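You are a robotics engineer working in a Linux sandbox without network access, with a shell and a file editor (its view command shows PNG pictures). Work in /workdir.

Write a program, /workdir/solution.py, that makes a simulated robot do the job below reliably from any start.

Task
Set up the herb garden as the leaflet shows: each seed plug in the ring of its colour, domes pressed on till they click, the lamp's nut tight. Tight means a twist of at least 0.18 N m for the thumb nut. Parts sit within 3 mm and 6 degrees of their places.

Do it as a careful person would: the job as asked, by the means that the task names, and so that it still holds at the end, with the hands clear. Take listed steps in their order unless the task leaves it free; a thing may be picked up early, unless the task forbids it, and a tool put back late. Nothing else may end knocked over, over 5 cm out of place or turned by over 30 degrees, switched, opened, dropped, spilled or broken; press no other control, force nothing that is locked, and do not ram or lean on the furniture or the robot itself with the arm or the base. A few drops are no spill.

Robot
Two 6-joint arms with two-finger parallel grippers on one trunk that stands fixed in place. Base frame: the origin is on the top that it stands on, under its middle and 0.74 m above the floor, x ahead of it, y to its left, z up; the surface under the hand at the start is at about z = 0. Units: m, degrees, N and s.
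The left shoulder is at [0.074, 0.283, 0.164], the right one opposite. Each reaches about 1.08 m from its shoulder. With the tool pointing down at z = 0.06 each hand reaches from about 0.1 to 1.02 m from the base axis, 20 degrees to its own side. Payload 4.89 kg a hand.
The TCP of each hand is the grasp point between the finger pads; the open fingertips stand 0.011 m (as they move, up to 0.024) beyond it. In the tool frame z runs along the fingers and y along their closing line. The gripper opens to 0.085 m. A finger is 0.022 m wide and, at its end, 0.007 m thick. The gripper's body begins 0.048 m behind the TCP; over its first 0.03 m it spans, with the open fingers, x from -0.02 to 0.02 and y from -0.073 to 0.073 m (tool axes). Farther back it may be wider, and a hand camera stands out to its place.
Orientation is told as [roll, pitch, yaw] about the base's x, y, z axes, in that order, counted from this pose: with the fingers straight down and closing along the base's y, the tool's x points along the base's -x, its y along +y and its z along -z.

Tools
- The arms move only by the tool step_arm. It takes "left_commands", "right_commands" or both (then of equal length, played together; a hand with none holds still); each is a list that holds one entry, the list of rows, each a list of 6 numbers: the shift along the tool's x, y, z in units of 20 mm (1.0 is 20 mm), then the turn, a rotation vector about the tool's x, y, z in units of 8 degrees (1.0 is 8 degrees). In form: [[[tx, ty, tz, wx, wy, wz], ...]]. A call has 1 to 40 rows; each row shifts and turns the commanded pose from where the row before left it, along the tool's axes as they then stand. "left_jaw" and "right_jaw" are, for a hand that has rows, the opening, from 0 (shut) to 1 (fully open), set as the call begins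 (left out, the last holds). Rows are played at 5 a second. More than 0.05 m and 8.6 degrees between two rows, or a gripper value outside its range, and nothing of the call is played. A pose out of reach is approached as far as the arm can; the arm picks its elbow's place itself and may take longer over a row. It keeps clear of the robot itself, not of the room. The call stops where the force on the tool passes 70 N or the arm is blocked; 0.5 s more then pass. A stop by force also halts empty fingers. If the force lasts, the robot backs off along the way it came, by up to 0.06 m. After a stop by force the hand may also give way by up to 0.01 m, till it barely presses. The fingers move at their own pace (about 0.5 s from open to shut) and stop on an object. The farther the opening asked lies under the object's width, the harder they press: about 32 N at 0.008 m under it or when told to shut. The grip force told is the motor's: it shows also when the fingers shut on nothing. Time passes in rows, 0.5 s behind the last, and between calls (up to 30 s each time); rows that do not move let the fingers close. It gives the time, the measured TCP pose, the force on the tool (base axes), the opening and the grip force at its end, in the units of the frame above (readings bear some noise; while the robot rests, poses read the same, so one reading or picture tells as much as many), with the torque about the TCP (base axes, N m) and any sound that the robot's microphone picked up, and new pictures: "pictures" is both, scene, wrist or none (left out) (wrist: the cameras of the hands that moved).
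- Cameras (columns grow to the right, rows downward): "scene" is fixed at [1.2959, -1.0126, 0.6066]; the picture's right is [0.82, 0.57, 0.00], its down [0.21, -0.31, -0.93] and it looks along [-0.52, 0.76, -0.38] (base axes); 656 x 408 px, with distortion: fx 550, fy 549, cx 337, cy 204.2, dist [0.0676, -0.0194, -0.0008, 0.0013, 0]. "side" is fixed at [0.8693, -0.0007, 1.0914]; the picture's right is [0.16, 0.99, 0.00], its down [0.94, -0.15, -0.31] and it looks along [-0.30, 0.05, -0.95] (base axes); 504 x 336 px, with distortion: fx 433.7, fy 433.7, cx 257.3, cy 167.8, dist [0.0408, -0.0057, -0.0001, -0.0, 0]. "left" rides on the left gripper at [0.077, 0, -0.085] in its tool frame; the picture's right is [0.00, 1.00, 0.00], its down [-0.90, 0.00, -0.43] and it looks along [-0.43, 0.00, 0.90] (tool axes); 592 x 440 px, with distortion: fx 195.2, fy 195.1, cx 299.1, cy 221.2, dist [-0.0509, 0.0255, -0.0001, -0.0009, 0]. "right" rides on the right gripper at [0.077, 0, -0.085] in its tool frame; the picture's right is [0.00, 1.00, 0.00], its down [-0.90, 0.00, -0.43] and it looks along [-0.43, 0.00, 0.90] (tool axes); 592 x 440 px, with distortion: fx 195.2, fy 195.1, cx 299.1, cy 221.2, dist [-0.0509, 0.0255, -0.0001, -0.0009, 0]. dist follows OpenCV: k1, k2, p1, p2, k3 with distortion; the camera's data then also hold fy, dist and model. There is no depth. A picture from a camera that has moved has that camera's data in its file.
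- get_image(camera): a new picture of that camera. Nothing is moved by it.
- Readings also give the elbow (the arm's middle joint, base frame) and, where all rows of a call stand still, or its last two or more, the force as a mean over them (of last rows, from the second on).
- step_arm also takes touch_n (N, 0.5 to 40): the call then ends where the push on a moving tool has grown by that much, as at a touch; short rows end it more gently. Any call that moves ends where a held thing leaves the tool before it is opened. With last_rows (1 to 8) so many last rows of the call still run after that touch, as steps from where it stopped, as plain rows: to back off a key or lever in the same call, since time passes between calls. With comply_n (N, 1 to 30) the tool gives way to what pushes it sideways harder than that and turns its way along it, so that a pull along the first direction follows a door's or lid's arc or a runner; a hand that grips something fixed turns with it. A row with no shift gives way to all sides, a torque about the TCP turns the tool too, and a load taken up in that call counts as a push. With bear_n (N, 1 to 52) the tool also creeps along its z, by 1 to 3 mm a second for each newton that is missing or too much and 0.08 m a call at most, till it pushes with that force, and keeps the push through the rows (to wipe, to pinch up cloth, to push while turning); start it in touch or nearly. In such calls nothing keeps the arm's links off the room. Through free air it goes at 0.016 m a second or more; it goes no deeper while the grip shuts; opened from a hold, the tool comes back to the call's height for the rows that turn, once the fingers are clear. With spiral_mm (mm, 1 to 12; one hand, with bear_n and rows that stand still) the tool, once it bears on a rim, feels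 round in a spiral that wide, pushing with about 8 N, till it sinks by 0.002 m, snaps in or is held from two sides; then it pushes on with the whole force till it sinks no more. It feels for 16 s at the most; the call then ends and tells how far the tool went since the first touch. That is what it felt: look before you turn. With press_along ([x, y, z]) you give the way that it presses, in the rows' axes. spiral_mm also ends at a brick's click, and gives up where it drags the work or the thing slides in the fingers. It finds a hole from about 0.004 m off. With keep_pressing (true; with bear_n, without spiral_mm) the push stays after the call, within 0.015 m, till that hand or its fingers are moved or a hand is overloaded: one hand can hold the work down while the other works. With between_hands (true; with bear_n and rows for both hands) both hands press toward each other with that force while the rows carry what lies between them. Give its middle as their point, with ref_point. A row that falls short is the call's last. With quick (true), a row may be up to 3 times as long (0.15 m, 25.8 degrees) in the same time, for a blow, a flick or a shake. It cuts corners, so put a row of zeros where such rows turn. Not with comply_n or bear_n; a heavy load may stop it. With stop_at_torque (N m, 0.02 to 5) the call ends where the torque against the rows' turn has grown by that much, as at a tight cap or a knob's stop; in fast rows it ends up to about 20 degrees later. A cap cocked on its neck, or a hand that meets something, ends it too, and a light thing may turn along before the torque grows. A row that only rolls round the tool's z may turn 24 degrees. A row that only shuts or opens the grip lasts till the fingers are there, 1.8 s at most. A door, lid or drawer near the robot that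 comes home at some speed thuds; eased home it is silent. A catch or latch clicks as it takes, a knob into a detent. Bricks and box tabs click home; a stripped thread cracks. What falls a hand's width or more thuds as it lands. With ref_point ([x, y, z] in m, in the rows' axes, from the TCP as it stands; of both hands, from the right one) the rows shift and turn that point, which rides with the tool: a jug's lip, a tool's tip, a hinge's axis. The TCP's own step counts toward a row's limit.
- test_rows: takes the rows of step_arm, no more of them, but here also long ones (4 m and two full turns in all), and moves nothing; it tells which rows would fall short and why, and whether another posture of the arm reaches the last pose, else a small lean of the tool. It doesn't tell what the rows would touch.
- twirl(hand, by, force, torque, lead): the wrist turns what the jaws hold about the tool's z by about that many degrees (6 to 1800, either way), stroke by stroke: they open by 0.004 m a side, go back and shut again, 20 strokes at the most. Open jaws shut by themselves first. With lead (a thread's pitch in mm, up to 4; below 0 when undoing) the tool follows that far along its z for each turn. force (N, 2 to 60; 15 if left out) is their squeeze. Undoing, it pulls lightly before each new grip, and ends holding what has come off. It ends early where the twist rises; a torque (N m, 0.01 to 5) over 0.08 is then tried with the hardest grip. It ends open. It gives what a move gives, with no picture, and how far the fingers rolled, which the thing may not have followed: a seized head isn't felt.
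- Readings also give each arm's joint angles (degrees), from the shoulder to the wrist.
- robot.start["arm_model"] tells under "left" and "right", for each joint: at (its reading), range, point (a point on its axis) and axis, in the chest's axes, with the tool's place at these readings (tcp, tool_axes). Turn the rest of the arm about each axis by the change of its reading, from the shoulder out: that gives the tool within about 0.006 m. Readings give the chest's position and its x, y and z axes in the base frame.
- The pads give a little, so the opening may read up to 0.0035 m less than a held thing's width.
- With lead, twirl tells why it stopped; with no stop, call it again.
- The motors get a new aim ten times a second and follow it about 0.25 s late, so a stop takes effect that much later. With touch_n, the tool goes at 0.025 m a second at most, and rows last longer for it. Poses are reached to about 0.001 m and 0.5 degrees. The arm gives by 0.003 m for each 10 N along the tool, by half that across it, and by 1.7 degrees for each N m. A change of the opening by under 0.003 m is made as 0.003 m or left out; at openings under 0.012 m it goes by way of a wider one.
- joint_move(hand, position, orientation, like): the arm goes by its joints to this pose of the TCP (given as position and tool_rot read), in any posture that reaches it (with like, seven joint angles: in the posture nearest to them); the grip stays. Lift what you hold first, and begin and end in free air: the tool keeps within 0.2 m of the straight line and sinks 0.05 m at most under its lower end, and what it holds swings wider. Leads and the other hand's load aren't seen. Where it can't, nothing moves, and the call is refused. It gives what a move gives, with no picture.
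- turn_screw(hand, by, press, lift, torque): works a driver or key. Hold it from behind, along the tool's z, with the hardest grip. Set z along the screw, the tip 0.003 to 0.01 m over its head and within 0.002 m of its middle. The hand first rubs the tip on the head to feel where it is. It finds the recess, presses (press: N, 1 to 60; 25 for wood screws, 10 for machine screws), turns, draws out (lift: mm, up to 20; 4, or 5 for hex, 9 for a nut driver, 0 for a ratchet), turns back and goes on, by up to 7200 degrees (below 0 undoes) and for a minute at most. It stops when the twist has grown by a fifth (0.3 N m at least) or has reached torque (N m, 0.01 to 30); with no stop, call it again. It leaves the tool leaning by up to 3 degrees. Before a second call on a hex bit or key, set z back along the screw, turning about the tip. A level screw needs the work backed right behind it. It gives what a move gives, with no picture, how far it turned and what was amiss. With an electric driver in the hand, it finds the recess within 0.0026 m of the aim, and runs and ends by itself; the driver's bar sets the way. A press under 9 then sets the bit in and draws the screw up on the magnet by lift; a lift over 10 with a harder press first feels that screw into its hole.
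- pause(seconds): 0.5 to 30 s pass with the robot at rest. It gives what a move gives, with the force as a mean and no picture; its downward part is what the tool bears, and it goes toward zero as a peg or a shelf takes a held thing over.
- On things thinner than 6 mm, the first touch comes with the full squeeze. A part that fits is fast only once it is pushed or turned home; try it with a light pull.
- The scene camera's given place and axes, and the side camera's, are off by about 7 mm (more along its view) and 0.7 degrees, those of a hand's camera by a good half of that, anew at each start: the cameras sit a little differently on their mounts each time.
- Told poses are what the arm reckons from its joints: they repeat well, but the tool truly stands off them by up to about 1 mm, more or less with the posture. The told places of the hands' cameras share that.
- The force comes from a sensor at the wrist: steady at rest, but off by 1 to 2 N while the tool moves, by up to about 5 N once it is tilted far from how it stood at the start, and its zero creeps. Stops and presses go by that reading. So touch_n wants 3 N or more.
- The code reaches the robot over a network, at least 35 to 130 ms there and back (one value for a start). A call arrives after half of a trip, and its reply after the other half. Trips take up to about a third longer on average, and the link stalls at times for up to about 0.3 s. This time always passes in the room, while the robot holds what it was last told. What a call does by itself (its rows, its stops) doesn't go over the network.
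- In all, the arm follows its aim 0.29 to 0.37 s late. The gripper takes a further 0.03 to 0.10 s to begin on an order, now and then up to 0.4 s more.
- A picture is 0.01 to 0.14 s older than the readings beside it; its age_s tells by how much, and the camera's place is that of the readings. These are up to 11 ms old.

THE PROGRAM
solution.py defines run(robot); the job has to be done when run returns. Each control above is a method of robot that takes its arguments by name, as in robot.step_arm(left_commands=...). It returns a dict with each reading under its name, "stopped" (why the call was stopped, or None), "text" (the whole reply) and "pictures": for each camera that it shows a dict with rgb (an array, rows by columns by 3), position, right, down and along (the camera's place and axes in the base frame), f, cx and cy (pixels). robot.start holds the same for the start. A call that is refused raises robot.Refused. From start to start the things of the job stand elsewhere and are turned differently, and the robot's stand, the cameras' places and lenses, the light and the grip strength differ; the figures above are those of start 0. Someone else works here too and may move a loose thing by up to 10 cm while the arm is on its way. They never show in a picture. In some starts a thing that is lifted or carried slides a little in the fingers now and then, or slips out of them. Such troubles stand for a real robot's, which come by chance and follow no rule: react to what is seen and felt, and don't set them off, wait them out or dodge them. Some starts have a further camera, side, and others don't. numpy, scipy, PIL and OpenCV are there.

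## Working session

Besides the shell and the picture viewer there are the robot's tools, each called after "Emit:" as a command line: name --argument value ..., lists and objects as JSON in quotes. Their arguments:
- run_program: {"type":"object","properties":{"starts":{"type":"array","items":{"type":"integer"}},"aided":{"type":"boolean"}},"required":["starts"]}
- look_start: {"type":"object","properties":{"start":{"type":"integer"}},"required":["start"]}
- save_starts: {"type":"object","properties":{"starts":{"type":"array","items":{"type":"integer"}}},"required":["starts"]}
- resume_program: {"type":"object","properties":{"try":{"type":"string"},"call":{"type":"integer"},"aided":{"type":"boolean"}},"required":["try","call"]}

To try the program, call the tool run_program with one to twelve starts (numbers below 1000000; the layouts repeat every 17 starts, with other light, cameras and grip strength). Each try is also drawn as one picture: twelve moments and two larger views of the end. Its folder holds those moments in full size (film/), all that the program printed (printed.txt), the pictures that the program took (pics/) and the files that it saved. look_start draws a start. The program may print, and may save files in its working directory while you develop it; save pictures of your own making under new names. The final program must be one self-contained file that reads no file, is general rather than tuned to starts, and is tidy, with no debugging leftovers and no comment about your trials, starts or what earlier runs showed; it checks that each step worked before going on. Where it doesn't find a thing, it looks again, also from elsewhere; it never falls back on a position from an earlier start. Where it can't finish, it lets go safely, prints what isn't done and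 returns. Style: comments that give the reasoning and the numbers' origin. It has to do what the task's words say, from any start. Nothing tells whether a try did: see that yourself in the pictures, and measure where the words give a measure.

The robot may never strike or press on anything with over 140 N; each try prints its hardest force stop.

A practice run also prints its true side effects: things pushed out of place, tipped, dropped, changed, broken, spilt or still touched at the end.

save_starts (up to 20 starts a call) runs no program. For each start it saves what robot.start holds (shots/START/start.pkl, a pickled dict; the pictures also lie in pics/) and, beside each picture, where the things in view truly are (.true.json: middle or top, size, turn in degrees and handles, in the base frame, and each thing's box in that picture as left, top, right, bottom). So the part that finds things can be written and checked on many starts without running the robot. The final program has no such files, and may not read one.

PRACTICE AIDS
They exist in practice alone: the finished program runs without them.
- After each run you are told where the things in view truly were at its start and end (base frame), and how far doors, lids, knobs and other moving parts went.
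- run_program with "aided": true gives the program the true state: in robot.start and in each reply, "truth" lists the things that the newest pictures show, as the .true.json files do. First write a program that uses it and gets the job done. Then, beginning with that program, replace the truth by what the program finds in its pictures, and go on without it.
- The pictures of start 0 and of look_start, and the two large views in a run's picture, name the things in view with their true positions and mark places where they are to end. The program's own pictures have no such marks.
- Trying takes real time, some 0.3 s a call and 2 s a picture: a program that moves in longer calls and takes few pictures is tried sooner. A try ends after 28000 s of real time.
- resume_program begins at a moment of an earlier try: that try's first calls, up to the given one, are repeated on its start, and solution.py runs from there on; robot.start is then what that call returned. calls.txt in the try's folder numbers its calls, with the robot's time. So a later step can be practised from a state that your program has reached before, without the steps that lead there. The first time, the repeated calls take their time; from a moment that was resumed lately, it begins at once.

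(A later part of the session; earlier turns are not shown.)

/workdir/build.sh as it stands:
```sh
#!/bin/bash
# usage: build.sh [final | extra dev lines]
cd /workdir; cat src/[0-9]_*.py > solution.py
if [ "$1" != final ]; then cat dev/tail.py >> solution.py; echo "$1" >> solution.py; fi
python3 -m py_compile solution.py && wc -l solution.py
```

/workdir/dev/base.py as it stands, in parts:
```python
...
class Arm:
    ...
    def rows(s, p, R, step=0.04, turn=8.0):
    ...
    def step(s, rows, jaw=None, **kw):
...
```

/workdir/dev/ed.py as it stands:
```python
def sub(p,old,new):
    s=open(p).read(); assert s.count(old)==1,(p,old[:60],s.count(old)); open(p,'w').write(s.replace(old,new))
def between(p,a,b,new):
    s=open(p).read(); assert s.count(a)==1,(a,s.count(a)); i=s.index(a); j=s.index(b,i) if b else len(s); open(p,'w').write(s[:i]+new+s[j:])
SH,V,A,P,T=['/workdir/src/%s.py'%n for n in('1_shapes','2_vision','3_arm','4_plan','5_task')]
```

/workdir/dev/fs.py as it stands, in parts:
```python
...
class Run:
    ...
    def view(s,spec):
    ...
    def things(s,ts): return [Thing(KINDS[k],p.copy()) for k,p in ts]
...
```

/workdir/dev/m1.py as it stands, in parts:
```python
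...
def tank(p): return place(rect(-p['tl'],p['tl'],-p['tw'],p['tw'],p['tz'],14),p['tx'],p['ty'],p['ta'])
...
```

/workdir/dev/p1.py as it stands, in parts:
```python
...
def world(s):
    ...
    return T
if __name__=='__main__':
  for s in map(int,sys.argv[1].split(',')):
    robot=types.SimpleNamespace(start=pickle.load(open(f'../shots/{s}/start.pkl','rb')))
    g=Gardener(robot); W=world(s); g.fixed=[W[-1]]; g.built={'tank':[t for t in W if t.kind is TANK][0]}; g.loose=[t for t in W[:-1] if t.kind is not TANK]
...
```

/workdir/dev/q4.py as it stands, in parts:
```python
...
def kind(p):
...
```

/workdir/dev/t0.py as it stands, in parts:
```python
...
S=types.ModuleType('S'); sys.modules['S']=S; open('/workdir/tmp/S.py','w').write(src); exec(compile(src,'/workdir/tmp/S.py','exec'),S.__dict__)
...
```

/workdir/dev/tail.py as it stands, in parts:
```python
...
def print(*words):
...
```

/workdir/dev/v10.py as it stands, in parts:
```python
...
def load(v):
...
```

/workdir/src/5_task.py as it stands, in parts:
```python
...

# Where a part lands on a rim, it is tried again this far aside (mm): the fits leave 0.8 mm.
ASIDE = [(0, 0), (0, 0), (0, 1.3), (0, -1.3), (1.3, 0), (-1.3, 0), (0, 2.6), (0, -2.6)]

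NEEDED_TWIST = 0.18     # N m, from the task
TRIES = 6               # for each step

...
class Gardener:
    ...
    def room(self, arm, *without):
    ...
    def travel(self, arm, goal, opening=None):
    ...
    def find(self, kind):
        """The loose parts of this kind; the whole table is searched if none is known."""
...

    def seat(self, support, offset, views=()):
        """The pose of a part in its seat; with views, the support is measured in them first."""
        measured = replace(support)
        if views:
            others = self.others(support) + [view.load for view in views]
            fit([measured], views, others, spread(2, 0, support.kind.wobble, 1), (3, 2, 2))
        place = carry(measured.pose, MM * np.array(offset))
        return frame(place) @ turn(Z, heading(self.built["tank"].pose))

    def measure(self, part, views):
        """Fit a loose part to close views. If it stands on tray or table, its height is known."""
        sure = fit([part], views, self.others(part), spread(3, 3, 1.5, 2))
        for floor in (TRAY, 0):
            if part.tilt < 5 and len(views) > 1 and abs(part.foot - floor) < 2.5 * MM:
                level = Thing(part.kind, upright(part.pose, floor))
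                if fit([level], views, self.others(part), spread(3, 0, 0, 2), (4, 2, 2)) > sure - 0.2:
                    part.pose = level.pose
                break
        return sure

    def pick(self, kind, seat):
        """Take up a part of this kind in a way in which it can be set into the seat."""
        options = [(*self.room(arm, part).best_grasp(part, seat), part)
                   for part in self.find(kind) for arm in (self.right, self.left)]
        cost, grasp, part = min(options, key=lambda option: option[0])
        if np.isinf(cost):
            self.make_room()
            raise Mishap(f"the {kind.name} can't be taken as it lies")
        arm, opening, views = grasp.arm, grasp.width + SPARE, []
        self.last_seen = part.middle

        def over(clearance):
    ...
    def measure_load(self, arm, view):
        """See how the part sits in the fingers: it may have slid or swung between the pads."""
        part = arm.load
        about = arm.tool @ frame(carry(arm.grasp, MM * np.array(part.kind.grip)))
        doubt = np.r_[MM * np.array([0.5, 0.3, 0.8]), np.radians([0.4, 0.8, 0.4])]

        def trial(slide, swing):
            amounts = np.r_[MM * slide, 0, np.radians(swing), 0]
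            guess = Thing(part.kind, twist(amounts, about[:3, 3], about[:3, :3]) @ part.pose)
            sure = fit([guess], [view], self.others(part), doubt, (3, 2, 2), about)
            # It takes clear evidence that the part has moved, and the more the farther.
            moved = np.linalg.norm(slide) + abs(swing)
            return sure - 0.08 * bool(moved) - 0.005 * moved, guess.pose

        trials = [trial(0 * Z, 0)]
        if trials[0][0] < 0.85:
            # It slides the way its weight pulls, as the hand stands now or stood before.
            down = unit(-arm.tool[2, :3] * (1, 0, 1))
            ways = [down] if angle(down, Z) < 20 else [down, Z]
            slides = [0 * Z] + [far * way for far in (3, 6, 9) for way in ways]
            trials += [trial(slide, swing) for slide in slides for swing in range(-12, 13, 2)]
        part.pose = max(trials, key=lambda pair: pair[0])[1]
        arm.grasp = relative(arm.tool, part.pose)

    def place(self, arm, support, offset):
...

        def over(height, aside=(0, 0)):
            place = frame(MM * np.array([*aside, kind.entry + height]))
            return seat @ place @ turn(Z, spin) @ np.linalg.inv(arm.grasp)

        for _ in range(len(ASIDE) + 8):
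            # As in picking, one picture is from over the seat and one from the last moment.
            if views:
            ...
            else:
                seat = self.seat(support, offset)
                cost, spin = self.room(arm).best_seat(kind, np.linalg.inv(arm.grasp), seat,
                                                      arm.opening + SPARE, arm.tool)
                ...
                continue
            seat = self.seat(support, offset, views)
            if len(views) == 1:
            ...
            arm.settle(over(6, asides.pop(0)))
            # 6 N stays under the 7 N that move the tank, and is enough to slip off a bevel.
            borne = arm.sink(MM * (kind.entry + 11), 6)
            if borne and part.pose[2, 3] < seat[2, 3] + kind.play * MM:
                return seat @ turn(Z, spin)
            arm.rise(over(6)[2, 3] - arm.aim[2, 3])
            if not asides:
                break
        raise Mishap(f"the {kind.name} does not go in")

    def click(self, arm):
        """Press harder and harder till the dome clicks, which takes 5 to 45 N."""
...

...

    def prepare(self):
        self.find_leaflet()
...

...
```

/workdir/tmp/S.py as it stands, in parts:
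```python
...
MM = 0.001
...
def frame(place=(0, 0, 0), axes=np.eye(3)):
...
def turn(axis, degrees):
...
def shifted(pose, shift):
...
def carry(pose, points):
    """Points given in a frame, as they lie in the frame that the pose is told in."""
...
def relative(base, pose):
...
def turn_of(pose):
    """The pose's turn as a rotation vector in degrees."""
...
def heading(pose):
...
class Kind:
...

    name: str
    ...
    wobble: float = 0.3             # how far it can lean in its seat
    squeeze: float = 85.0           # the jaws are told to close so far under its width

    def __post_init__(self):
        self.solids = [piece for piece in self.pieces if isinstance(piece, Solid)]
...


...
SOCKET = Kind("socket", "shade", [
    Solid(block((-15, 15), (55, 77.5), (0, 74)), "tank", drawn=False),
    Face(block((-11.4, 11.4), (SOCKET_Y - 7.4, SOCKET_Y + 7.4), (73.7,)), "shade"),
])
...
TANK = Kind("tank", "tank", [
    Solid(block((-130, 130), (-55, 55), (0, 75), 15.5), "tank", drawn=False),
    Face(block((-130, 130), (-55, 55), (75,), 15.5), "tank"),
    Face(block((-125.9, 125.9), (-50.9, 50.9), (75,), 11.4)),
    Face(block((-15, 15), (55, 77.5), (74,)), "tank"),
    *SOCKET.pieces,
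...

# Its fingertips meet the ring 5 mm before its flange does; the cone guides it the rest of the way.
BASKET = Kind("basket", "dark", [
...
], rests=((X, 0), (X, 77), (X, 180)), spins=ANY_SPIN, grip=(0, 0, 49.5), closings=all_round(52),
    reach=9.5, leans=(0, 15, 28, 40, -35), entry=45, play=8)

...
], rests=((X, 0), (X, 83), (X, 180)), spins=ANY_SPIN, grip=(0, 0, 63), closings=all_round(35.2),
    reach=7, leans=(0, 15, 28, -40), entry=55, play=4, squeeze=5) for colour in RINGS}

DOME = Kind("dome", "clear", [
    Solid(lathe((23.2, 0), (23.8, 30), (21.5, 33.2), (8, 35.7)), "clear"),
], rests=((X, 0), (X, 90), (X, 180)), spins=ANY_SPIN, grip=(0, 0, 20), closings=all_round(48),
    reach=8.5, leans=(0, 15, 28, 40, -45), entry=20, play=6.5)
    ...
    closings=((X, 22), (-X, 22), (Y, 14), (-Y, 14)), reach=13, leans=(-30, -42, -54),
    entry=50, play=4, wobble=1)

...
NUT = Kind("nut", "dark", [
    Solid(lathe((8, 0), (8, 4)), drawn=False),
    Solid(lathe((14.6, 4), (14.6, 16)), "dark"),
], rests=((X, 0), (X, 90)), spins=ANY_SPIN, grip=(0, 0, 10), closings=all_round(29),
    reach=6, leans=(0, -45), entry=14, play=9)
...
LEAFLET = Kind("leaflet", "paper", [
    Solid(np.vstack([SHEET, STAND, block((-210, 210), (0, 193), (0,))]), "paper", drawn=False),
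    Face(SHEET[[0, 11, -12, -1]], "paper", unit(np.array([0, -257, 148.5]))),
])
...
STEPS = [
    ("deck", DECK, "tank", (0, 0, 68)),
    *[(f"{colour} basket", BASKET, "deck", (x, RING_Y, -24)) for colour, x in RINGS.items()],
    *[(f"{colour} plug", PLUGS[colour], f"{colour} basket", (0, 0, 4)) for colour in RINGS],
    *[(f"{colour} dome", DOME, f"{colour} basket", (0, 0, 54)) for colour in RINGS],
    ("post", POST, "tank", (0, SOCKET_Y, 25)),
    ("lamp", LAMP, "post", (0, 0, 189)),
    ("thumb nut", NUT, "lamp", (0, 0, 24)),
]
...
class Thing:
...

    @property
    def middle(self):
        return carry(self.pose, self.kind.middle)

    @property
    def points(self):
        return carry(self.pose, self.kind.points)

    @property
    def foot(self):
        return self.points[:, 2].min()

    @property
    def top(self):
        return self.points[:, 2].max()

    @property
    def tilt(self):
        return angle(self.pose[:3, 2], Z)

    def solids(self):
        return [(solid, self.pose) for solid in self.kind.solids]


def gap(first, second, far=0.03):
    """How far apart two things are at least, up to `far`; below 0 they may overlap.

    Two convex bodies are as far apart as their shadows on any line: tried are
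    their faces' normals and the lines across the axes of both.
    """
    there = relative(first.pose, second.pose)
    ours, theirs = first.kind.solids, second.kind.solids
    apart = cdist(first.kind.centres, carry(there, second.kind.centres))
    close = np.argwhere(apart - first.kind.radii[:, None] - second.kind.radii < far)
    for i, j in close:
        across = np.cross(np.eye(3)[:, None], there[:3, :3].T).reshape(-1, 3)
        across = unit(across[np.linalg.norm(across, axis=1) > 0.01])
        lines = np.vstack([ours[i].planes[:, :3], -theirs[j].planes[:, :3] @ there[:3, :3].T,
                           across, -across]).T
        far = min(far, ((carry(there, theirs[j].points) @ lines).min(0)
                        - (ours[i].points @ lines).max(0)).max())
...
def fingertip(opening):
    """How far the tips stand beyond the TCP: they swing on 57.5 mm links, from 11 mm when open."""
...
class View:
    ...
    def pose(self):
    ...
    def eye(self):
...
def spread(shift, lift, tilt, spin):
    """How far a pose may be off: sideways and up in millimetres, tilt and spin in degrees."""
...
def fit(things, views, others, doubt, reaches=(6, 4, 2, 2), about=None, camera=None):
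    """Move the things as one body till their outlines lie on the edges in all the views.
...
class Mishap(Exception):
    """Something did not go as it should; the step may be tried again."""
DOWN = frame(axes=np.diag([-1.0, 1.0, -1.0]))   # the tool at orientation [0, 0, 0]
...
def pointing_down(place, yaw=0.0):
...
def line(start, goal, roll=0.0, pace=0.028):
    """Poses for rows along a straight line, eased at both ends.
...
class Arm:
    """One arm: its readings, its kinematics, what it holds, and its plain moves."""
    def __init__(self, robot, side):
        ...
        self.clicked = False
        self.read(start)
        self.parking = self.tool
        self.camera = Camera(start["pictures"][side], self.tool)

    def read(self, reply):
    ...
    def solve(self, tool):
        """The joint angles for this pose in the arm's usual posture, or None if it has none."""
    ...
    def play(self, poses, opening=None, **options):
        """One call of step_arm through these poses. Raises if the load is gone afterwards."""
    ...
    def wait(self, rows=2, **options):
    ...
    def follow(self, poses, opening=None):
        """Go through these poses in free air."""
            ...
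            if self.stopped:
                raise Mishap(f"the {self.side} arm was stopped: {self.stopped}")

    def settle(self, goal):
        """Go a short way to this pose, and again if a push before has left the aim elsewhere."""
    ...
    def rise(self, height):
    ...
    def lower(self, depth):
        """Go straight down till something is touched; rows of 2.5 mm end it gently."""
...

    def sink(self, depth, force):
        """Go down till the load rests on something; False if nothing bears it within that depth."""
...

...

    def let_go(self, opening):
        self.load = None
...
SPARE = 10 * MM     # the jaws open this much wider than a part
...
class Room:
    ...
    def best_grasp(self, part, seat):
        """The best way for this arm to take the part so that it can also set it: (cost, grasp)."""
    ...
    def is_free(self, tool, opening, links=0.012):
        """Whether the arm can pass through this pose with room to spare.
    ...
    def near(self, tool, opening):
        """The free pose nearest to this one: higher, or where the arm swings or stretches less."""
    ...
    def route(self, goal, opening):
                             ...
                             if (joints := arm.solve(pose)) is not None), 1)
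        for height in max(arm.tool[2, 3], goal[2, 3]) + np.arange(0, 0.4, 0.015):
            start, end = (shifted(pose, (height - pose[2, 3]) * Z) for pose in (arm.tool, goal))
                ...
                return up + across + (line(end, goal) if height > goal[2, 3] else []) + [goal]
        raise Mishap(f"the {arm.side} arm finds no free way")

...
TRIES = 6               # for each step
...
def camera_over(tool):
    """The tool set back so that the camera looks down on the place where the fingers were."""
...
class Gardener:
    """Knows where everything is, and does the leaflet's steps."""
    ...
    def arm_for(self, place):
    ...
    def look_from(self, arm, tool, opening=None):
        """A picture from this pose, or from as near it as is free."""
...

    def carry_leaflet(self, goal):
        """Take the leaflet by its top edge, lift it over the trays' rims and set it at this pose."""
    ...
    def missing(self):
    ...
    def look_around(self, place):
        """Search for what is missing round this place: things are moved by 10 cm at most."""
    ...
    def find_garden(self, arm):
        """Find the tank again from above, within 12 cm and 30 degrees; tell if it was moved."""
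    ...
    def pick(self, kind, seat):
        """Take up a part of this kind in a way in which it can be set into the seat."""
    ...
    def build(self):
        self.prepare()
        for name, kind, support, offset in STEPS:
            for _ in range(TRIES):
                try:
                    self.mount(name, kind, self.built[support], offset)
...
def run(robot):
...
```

```bash
cd /workdir/dev && python3 - <<'EOF'
from ed import *
# ---- shapes
sub(SH,'''    squeeze: float = 85.0           # the jaws are told to close so far under its width
''','''    squeeze: float = 85.0           # the jaws are told to close so far under its width
    socket: "Kind" = None           # the tight hole that it goes into, if it has one
''')
sub(SH,"entry=45, play=8)","entry=45, play=13)")
sub(SH,"# Its fingertips meet the ring 5 mm before its flange does; the cone guides it the rest of the way.",
       "# The fingertips meet the ring 5 mm before the flange does, and sooner if it has slid.\n# Its cone guides it the rest of the way.")
sub(SH,"entry=55, play=4, squeeze=5)","entry=55, play=11, squeeze=5)")
sub(SH,"entry=50, play=4, wobble=1)","entry=50, play=4, wobble=1, socket=SOCKET)")
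sub(SH,'''    ("thumb nut", NUT, "lamp", (0, 0, 24)),''','''    # The drooping lamp pulls its hole forward of the stud by their play.
    ("thumb nut", NUT, "lamp", (0, 0.7, 24)),''')
# ---- arm
sub(A,'''        self.read(start)
        self.parking''','''        self.read(start)
        self.unloaded = self.force[2]   # what the sensor reads in free air
        self.parking''')
sub(A,'''                raise Mishap(f"the {self.side} arm was stopped: {self.stopped}")
''','''                raise Mishap(f"the {self.side} arm was stopped: {self.stopped}")
        self.unloaded = self.force[2]
''')
between(A,"    def sink(self, depth, force):","    def let_go",'''    def sink(self, lowest, force):
        """Go down till the load rests on something; False if nothing bears it above that height."""
        for _ in range(15):
            if self.tool[2, 3] < lowest + MM:
                break
            self.lower(self.aim[2, 3] - lowest)
            if not self.stopped:
                break
            # A scrape along a guide ends the feeling move too, but gives way to a steady push.
            touched = self.tool[2, 3]
            self.press(force)
            if touched - self.tool[2, 3] < 1.2 * MM and self.force[2] - self.unloaded > force / 2:
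                return True
        return False

    def press(self, force):
        self.wait(3, bear_n=float(np.clip(force + self.unloaded, 1, 52)),
                  press_along=(-Z @ self.tool[:3, :3]).tolist())

''')
# ---- plan
between(P,"        for height in max(arm.tool[2, 3], goal[2, 3]) + np.arange(0, 0.4, 0.015):","        raise Mishap(f\"the {arm.side} arm finds no free way\")",'''        start, end = arm.tool, goal
        low, high = sorted((start[2, 3], end[2, 3]))
        for height in high + 0.015 * np.arange(int((low - high) / 0.015), 27):
            # An end of the way stays lower where the arm reaches no higher.
            start, end = (pose if arm.solve(raised) is None else raised for pose in (start, end)
                          for raised in [shifted(pose, max(height - pose[2, 3], 0) * Z)])
            if height < high or (first := arm.solve(start)) is None:
                continue
            if (last := arm.solve(end)) is None:
                continue
            across = line(start, end, arm.roll_sign * (last[5] - first[5]))
            if all(self.is_free(pose, opening, links) for pose in (end, start, *across)):
                up = line(arm.tool, start) if start[2, 3] > arm.tool[2, 3] + 1e-6 else []
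                down = line(end, goal) if end[2, 3] > goal[2, 3] + 1e-6 else []
                return up + across + down + [goal]
''')
# ---- task
between(T,"# Where a part lands on a rim","NEEDED_TWIST",'''# Where a part lands on a rim, it is tried again this far aside (mm): the fits leave 0.8 mm.
ASIDE = [(0, 0), (0, 0), (0, 1.2), (0, -1.2), (1.2, 0), (-1.2, 0), (0, 2.4), (0, -2.4),
         (1.2, 1.2), (-1.2, -1.2), (-1.2, 1.2), (1.2, -1.2)]

''')
between(T,"    def seat(self, support, offset, views=()):","    def measure(self, part, views):",'''    def seat(self, kind, support, offset, views=()):
        """The pose of a part in its seat; with views, the support is measured in them first."""
        measured = Thing(kind.socket or support.kind, support.pose)
        if views:
            # A socket shows too little of itself to tell its turn by.
            doubt = spread(2, 0, 0, 0) if kind.socket else spread(2, 0, support.kind.wobble, 1)
            others = self.others(support) + [view.load for view in views]
            fit([measured], views, others, doubt, (6, 3, 2) if kind.socket else (3, 2, 2),
                about=support.pose)
        place = carry(measured.pose, MM * np.array(offset))
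        return frame(place) @ turn(Z, heading(self.built["tank"].pose))

''')
sub(T,'''        options = [(*self.room(arm, part).best_grasp(part, seat), part)
                   for part in self.find(kind) for arm in (self.right, self.left)]''','''        parts = self.find(kind)
        in_the_way = [part for part in parts if gap(part, Thing(kind, seat)) < 0]
        options = [(*self.room(arm, part).best_grasp(part, seat), part)
                   for part in in_the_way or parts for arm in (self.right, self.left)]''')
sub(T,'''            # It slides the way its weight pulls, as the hand stands now or stood before.''',
      '''            # It slides up or down, as the hand stands now or stood before.''')
sub(T,"for far in (3, 6, 9) for way in ways]","for far in (-9, -6, -3, 3, 6, 9) for way in ways]")
sub(T,'''                seat = self.seat(support, offset)
                cost, spin''','''                seat = self.seat(kind, support, offset)
                cost, spin''')
sub(T,"seat = self.seat(support, offset, views)","seat = self.seat(kind, support, offset, views)")
between(T,"            # 6 N stays under the 7 N","            arm.rise(over(6)",'''            # 6 N stays under the 7 N that move the tank, and is enough to slip off a bevel.
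            lowest = over(-kind.entry - 5)[2, 3]
            borne = arm.sink(lowest, 6)
            # Once it is well inside a socket, it is only friction that holds it up.
            if borne and kind.socket and kind.play < height() < kind.entry - 8:
                borne = arm.sink(lowest, 15)
            if borne and height() < kind.play:
                return seat @ turn(Z, spin)
''')
sub(T,'''        for _ in range(len(ASIDE) + 8):''','''        def height():
            return (part.pose[2, 3] - seat[2, 3]) / MM

        for _ in range(len(ASIDE) + 8):''')
sub(T,'''        def over(height, aside=(0, 0)):
            place = frame(MM * np.array([*aside, kind.entry + height]))''','''        def over(clearance, aside=(0, 0)):
            place = frame(MM * np.array([*aside, kind.entry + clearance]))''')
between(T,"    def click(self, arm):","    def prepare(self):",'''    @property
    def clicked(self):
        return self.right.clicked or self.left.clicked

    def click(self, arm):
        """Press harder and harder till the dome clicks, which takes 5 to 45 N."""
        for force in (12, 22, 32, 42, 52):
            if not self.clicked:
                arm.press(force)

    def touch_top(self, arm, part):
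        """Set the shut fingertips on the part's top; return how far that is above its place."""
        tool = pointing_down((*part.middle[:2], part.top + fingertip(0)), heading(arm.tool @ DOWN))
        self.travel(arm, shifted(tool, 0.025 * Z))
        arm.wait(4, opening=0)
        if not arm.sink(tool[2, 3] - 0.01, 3):
            raise Mishap(f"the {part.kind.name} is not to be felt")
        return arm.tool[2, 3] - tool[2, 3]

    def press_dome(self, arm, dome):
        """Press it by its top, should it not have clicked while it was held."""
        if not self.clicked:
            self.touch_top(arm, dome)
            self.click(arm)
        if not self.clicked:
            self.loose.append(dome)     # so that it is lifted and set anew
            raise Mishap("the dome did not click")

    def twirl(self, arm, degrees):
        """Turn the nut on its thread of 1 mm; True once the twist is well over the one asked for."""
        arm.read(self.robot.twirl(hand=arm.side, by=degrees, force=15, lead=float(np.sign(degrees)),
                                  torque=1.4 * NEEDED_TWIST))
        return "twist" in (arm.stopped or "")

    def tighten(self, arm, nut):
        """Run the nut down its six turns, and feel that it is the lamp that stopped it."""
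        width = NUT.closings[0][1] * MM
        tips = nut.foot + MM * (6 + NUT.grip[2] - NUT.reach)
        for attempt in range(3):
            grip = pointing_down((*nut.middle[:2], tips + fingertip(width)), heading(arm.tool @ DOWN))
            # The hold with which it was set will do, unless that is aslant or the nut has slid.
            if attempt or np.linalg.norm(relative(grip, arm.tool) - np.eye(4)[:, :4]) > 1:
                pass
''')
EOF
grep -n "def tighten" -A12 ../src/5_task.py | tail -5
```

```text
472-                pass
473-    def prepare(self):
474-        self.find_leaflet()
475-        self.find_tank()
476-        self.find_leaflet()     # now with a calibrated camera
```

```bash
cd /workdir/dev && python3 - <<'EOF'
from ed import *
between(T,"    def tighten(self, arm, nut):","    def prepare(self):",'''    def tighten(self, arm, nut):
        """Run the nut down its six turns, and feel that it is the lamp that stopped it."""
        width = NUT.closings[0][1] * MM
        height = nut.foot + MM * (6 + NUT.grip[2] - NUT.reach) + fingertip(width)
        for attempt in range(3):
            # The hold in which it was set will do, unless that is aslant or the nut has slid.
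            grip = pointing_down((*nut.middle[:2], height), heading(arm.tool @ DOWN))
            off = relative(grip, arm.tool)
            if abs(off[:3, 3]).max() > 3.5 * MM or abs(turn_of(off)).max() > 3:
                arm.let_go(width + SPARE)
                self.travel(arm, shifted(grip, 0.025 * Z))
                arm.lower(0.025)
            if attempt:     # it sits askew on the thread or has not caught
                self.twirl(arm, -360)
                arm.wait(4, opening=0)
                arm.press(6)
            if any(self.twirl(arm, 1800) for _ in range(5)) and self.touch_top(arm, nut) < 3 * MM:
                return
        raise Mishap("the nut did not come tight")

    def sits(self, arm, part):
        """Whether the pictures show this part in its seat; if so, it gets the measured pose."""
        for yaw, back in ((0, False), (0, True), (90, True)):
            tool = pointing_down((*part.middle[:2], part.top + 0.05), heading(arm.tool @ DOWN) + yaw)
            view = self.look_from(arm, camera_over(tool) if back else tool, max(arm.opening, 0.04))
            seen = replace(part)
            # A part that is there has most of its outline borne out, an empty seat a third at most.
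            sure = fit([seen], [view], self.others(part), spread(1.5, 0, part.kind.wobble, 1),
                       about=part.pose)
            if sure > 0.5 and np.linalg.norm(seen.pose[:3, 3] - part.pose[:3, 3]) < 3.5 * MM:
                part.pose = seen.pose
                return True
        return False

    def free_hands(self):
        """After a mishap: set down what is held where it came from, open, and look for what fell."""
        for arm in (self.right, self.left):
            part = arm.load
            if part and not arm.empty:
                tool = self.taken_from @ np.linalg.inv(arm.grasp)
                self.travel(arm, self.room(arm).near(tool, arm.opening))
                arm.follow(line(arm.aim, shifted(tool, 0.015 * Z)))
                arm.lower(0.025)
                arm.let_go(arm.opening + SPARE)
            elif part:
                arm.let_go(0.085)
                self.loose.remove(part)
                self.last_seen = part.middle
                self.fallen.add(part.kind)
                self.look_around(part.middle)

    def set_in(self, kind, support, offset):
        """Take up a part of this kind and leave it in its seat: (arm, part)."""
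        arm = self.pick(kind, self.seat(kind, support, offset))
        part = arm.load
        seat = self.place(arm, support, offset)
        if kind is DOME:
            self.click(arm)
        if kind is not NUT:     # which is turned in the same hold
            arm.let_go(arm.opening + SPARE)
        arm.load, part.pose = None, seat
        self.loose.remove(part)
        return arm, part

    def mount(self, name, kind, support, offset):
        """One try at a step. A part that is nowhere else may be in its seat from the try before."""
        arm, part = self.arm_for(support.middle), Thing(kind, self.seat(kind, support, offset))
        if not (kind in self.missing() and self.sits(arm, part)):
            arm, part = self.set_in(kind, support, offset)
        self.built[name] = part
        try:
            if kind is NUT:
                self.tighten(arm, part)
            if not self.sits(arm, part):
                self.find_garden(arm)
                raise Mishap(f"the {name} is not to be seen in its seat")
            if kind is DOME:
                self.press_dome(arm, part)
        except Mishap:
            del self.built[name]
            raise

''')
sub(T,'''        for name, kind, support, offset in STEPS:
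            for _ in range(TRIES):''','''        for name, kind, support, offset in STEPS:
            self.right.clicked = self.left.clicked = False
            for _ in range(TRIES):''')
EOF
cat > dry.py <<'EOF'
"""kinematic dry run with ideal vision: dry.py seeds"""
from p1 import *
import traceback,collections
def dry(seed,verbose=False):
    s=seed%17; rng=np.random.default_rng(seed)
    robot=types.SimpleNamespace(start=pickle.load(open(f'../shots/{s}/start.pkl','rb')),Refused=KeyError)
    W=world(s); leaf=W[-1]; tank=[t for t in W if t.kind is TANK][0]; parts=[t for t in W[:-1] if t is not tank]
    moved=None
    if seed>=17:
        for _ in range(200):
            t=tank if rng.random()<.5 else parts[rng.integers(len(parts))]
            a=rng.uniform(0,6.28); d=rng.uniform(.03,.1)*np.array([np.cos(a),np.sin(a),0]); n=Thing(t.kind,shifted(t.pose,d))
            if all(gap(n,o,.05)>(.04 if t is tank else .012) for o in W if o is not t): t.pose=n.pose; moved=(t.kind.name,d.round(2)[:2].tolist()); break
    notes=[]; g=Gardener(robot); rows=[0]; true_leaf=[leaf]
    def play(self,poses,opening=None,**o):
        if opening is not None: self.asked=opening; self.opening=max(opening,getattr(self,'w',0))
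        for a,b in itertools.pairwise([self.aim,*poses]):
            st=relative(a,b)
            if np.linalg.norm(st[:3,3])>.05 or np.linalg.norm(turn_of(st))>8.6: notes.append('long row')
        for p in poses[::2]:
            if self.solve(p) is None: notes.append('unreachable'); break
        rows[0]+=len(poses); self.tool=self.aim=poses[-1]; self.stopped=None
        if self.load: self.load.pose=self.tool@self.grasp
    import itertools
    S.Arm.play=play; S.Arm.look=lambda self: types.SimpleNamespace(load=self.load,tool=self.tool)
    def sink(self,lowest,force):
        self.play([shifted(self.aim,Z*(lowest+(.005 if self.load else .01)-self.aim[2,3])*k/10) for k in range(1,11)]); return True
    S.Arm.sink=sink
    def press(self,f): self.clicked=True
    S.Arm.press=press
    lg=S.Arm.__dict__.get('_lg') or S.Arm.let_go; S.Arm._lg=lg
    def let_go(self,o): self.w=0; lg(self,o)
    S.Arm.let_go=let_go
    S.fit=lambda *a,**k:1.; S.agreement=lambda things,*a: -np.abs(things[0].points-tank.points).max()
    def search(kind,view,*a):
        return [replace(t) for t in [true_leaf[0],tank] if t.kind is kind]
    S.search=search
    g.forget_moved=lambda v:[]; g.measure_load=lambda *a:None; g.follow_garden=lambda v:True; g.twirl=lambda *a:True
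    seen=collections.Counter()
    def take_stock(views):
        for t in parts:
            if np.linalg.norm(t.middle[:2]-views[-1].tool[:2,3]-(-.03,0))<.25:
                seen[t]+=1
                if seen[t]==2: g.loose.append(t)
    g.take_stock=take_stock
    def measure(part,views):
        for a in (g.left,g.right): a.w=0
        g._part=part; return 1
    g.measure=measure
    wait=S.Arm.__dict__.get('_w') or S.Arm.wait; S.Arm._w=wait
    def wait2(self,rows=2,**o):
        f=sys._getframe(1)
        if f.f_code.co_name=='pick': self.w=f.f_locals['grasp'].width
        if f.f_code.co_name=='carry_leaflet': self.w=.003
        if f.f_code.co_name=='touch_top': self.w=0
        wait(self,rows,**o)
    S.Arm.wait=wait2
    cl=g.carry_leaflet
    def carry_leaflet(goal): cl(goal); true_leaf[0]=Thing(LEAFLET,goal)
    g.carry_leaflet=carry_leaflet
    S.print=lambda m: notes.append(m) if not m.startswith('Done') else None
    G=S.Gardener; S.Gardener=lambda r:g; t0=time.time()
    try: S.run(robot)
    except Exception: notes.append(traceback.format_exc())
    S.Gardener=G
    print(seed,moved,'rows',rows[0],'%.0fs'%(time.time()-t0),'LEAF' if g.leaflet_home is not None else '',dict(collections.Counter(notes)),flush=True)
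if __name__=='__main__':
    for seed in eval(sys.argv[1]): dry(seed)
EOF
cd /workdir && ./build.sh "TRIES = 4" && cd dev && timeout 550 python3 dry.py '[10,0]'
```

```text
1730 solution.py
10 None rows 2021 56s LEAF {'The herb garden is set up.': 1}
0 None rows 2009 56s LEAF {'The herb garden is set up.': 1}
```

```bash
cd /workdir/dev && (OMP_NUM_THREADS=1 OPENBLAS_NUM_THREADS=1 nohup python3 dry.py 'range(17,51)' > ../tmp/dry1.txt 2>&1 &) ; sleep 3
```

```text
(no output)
```

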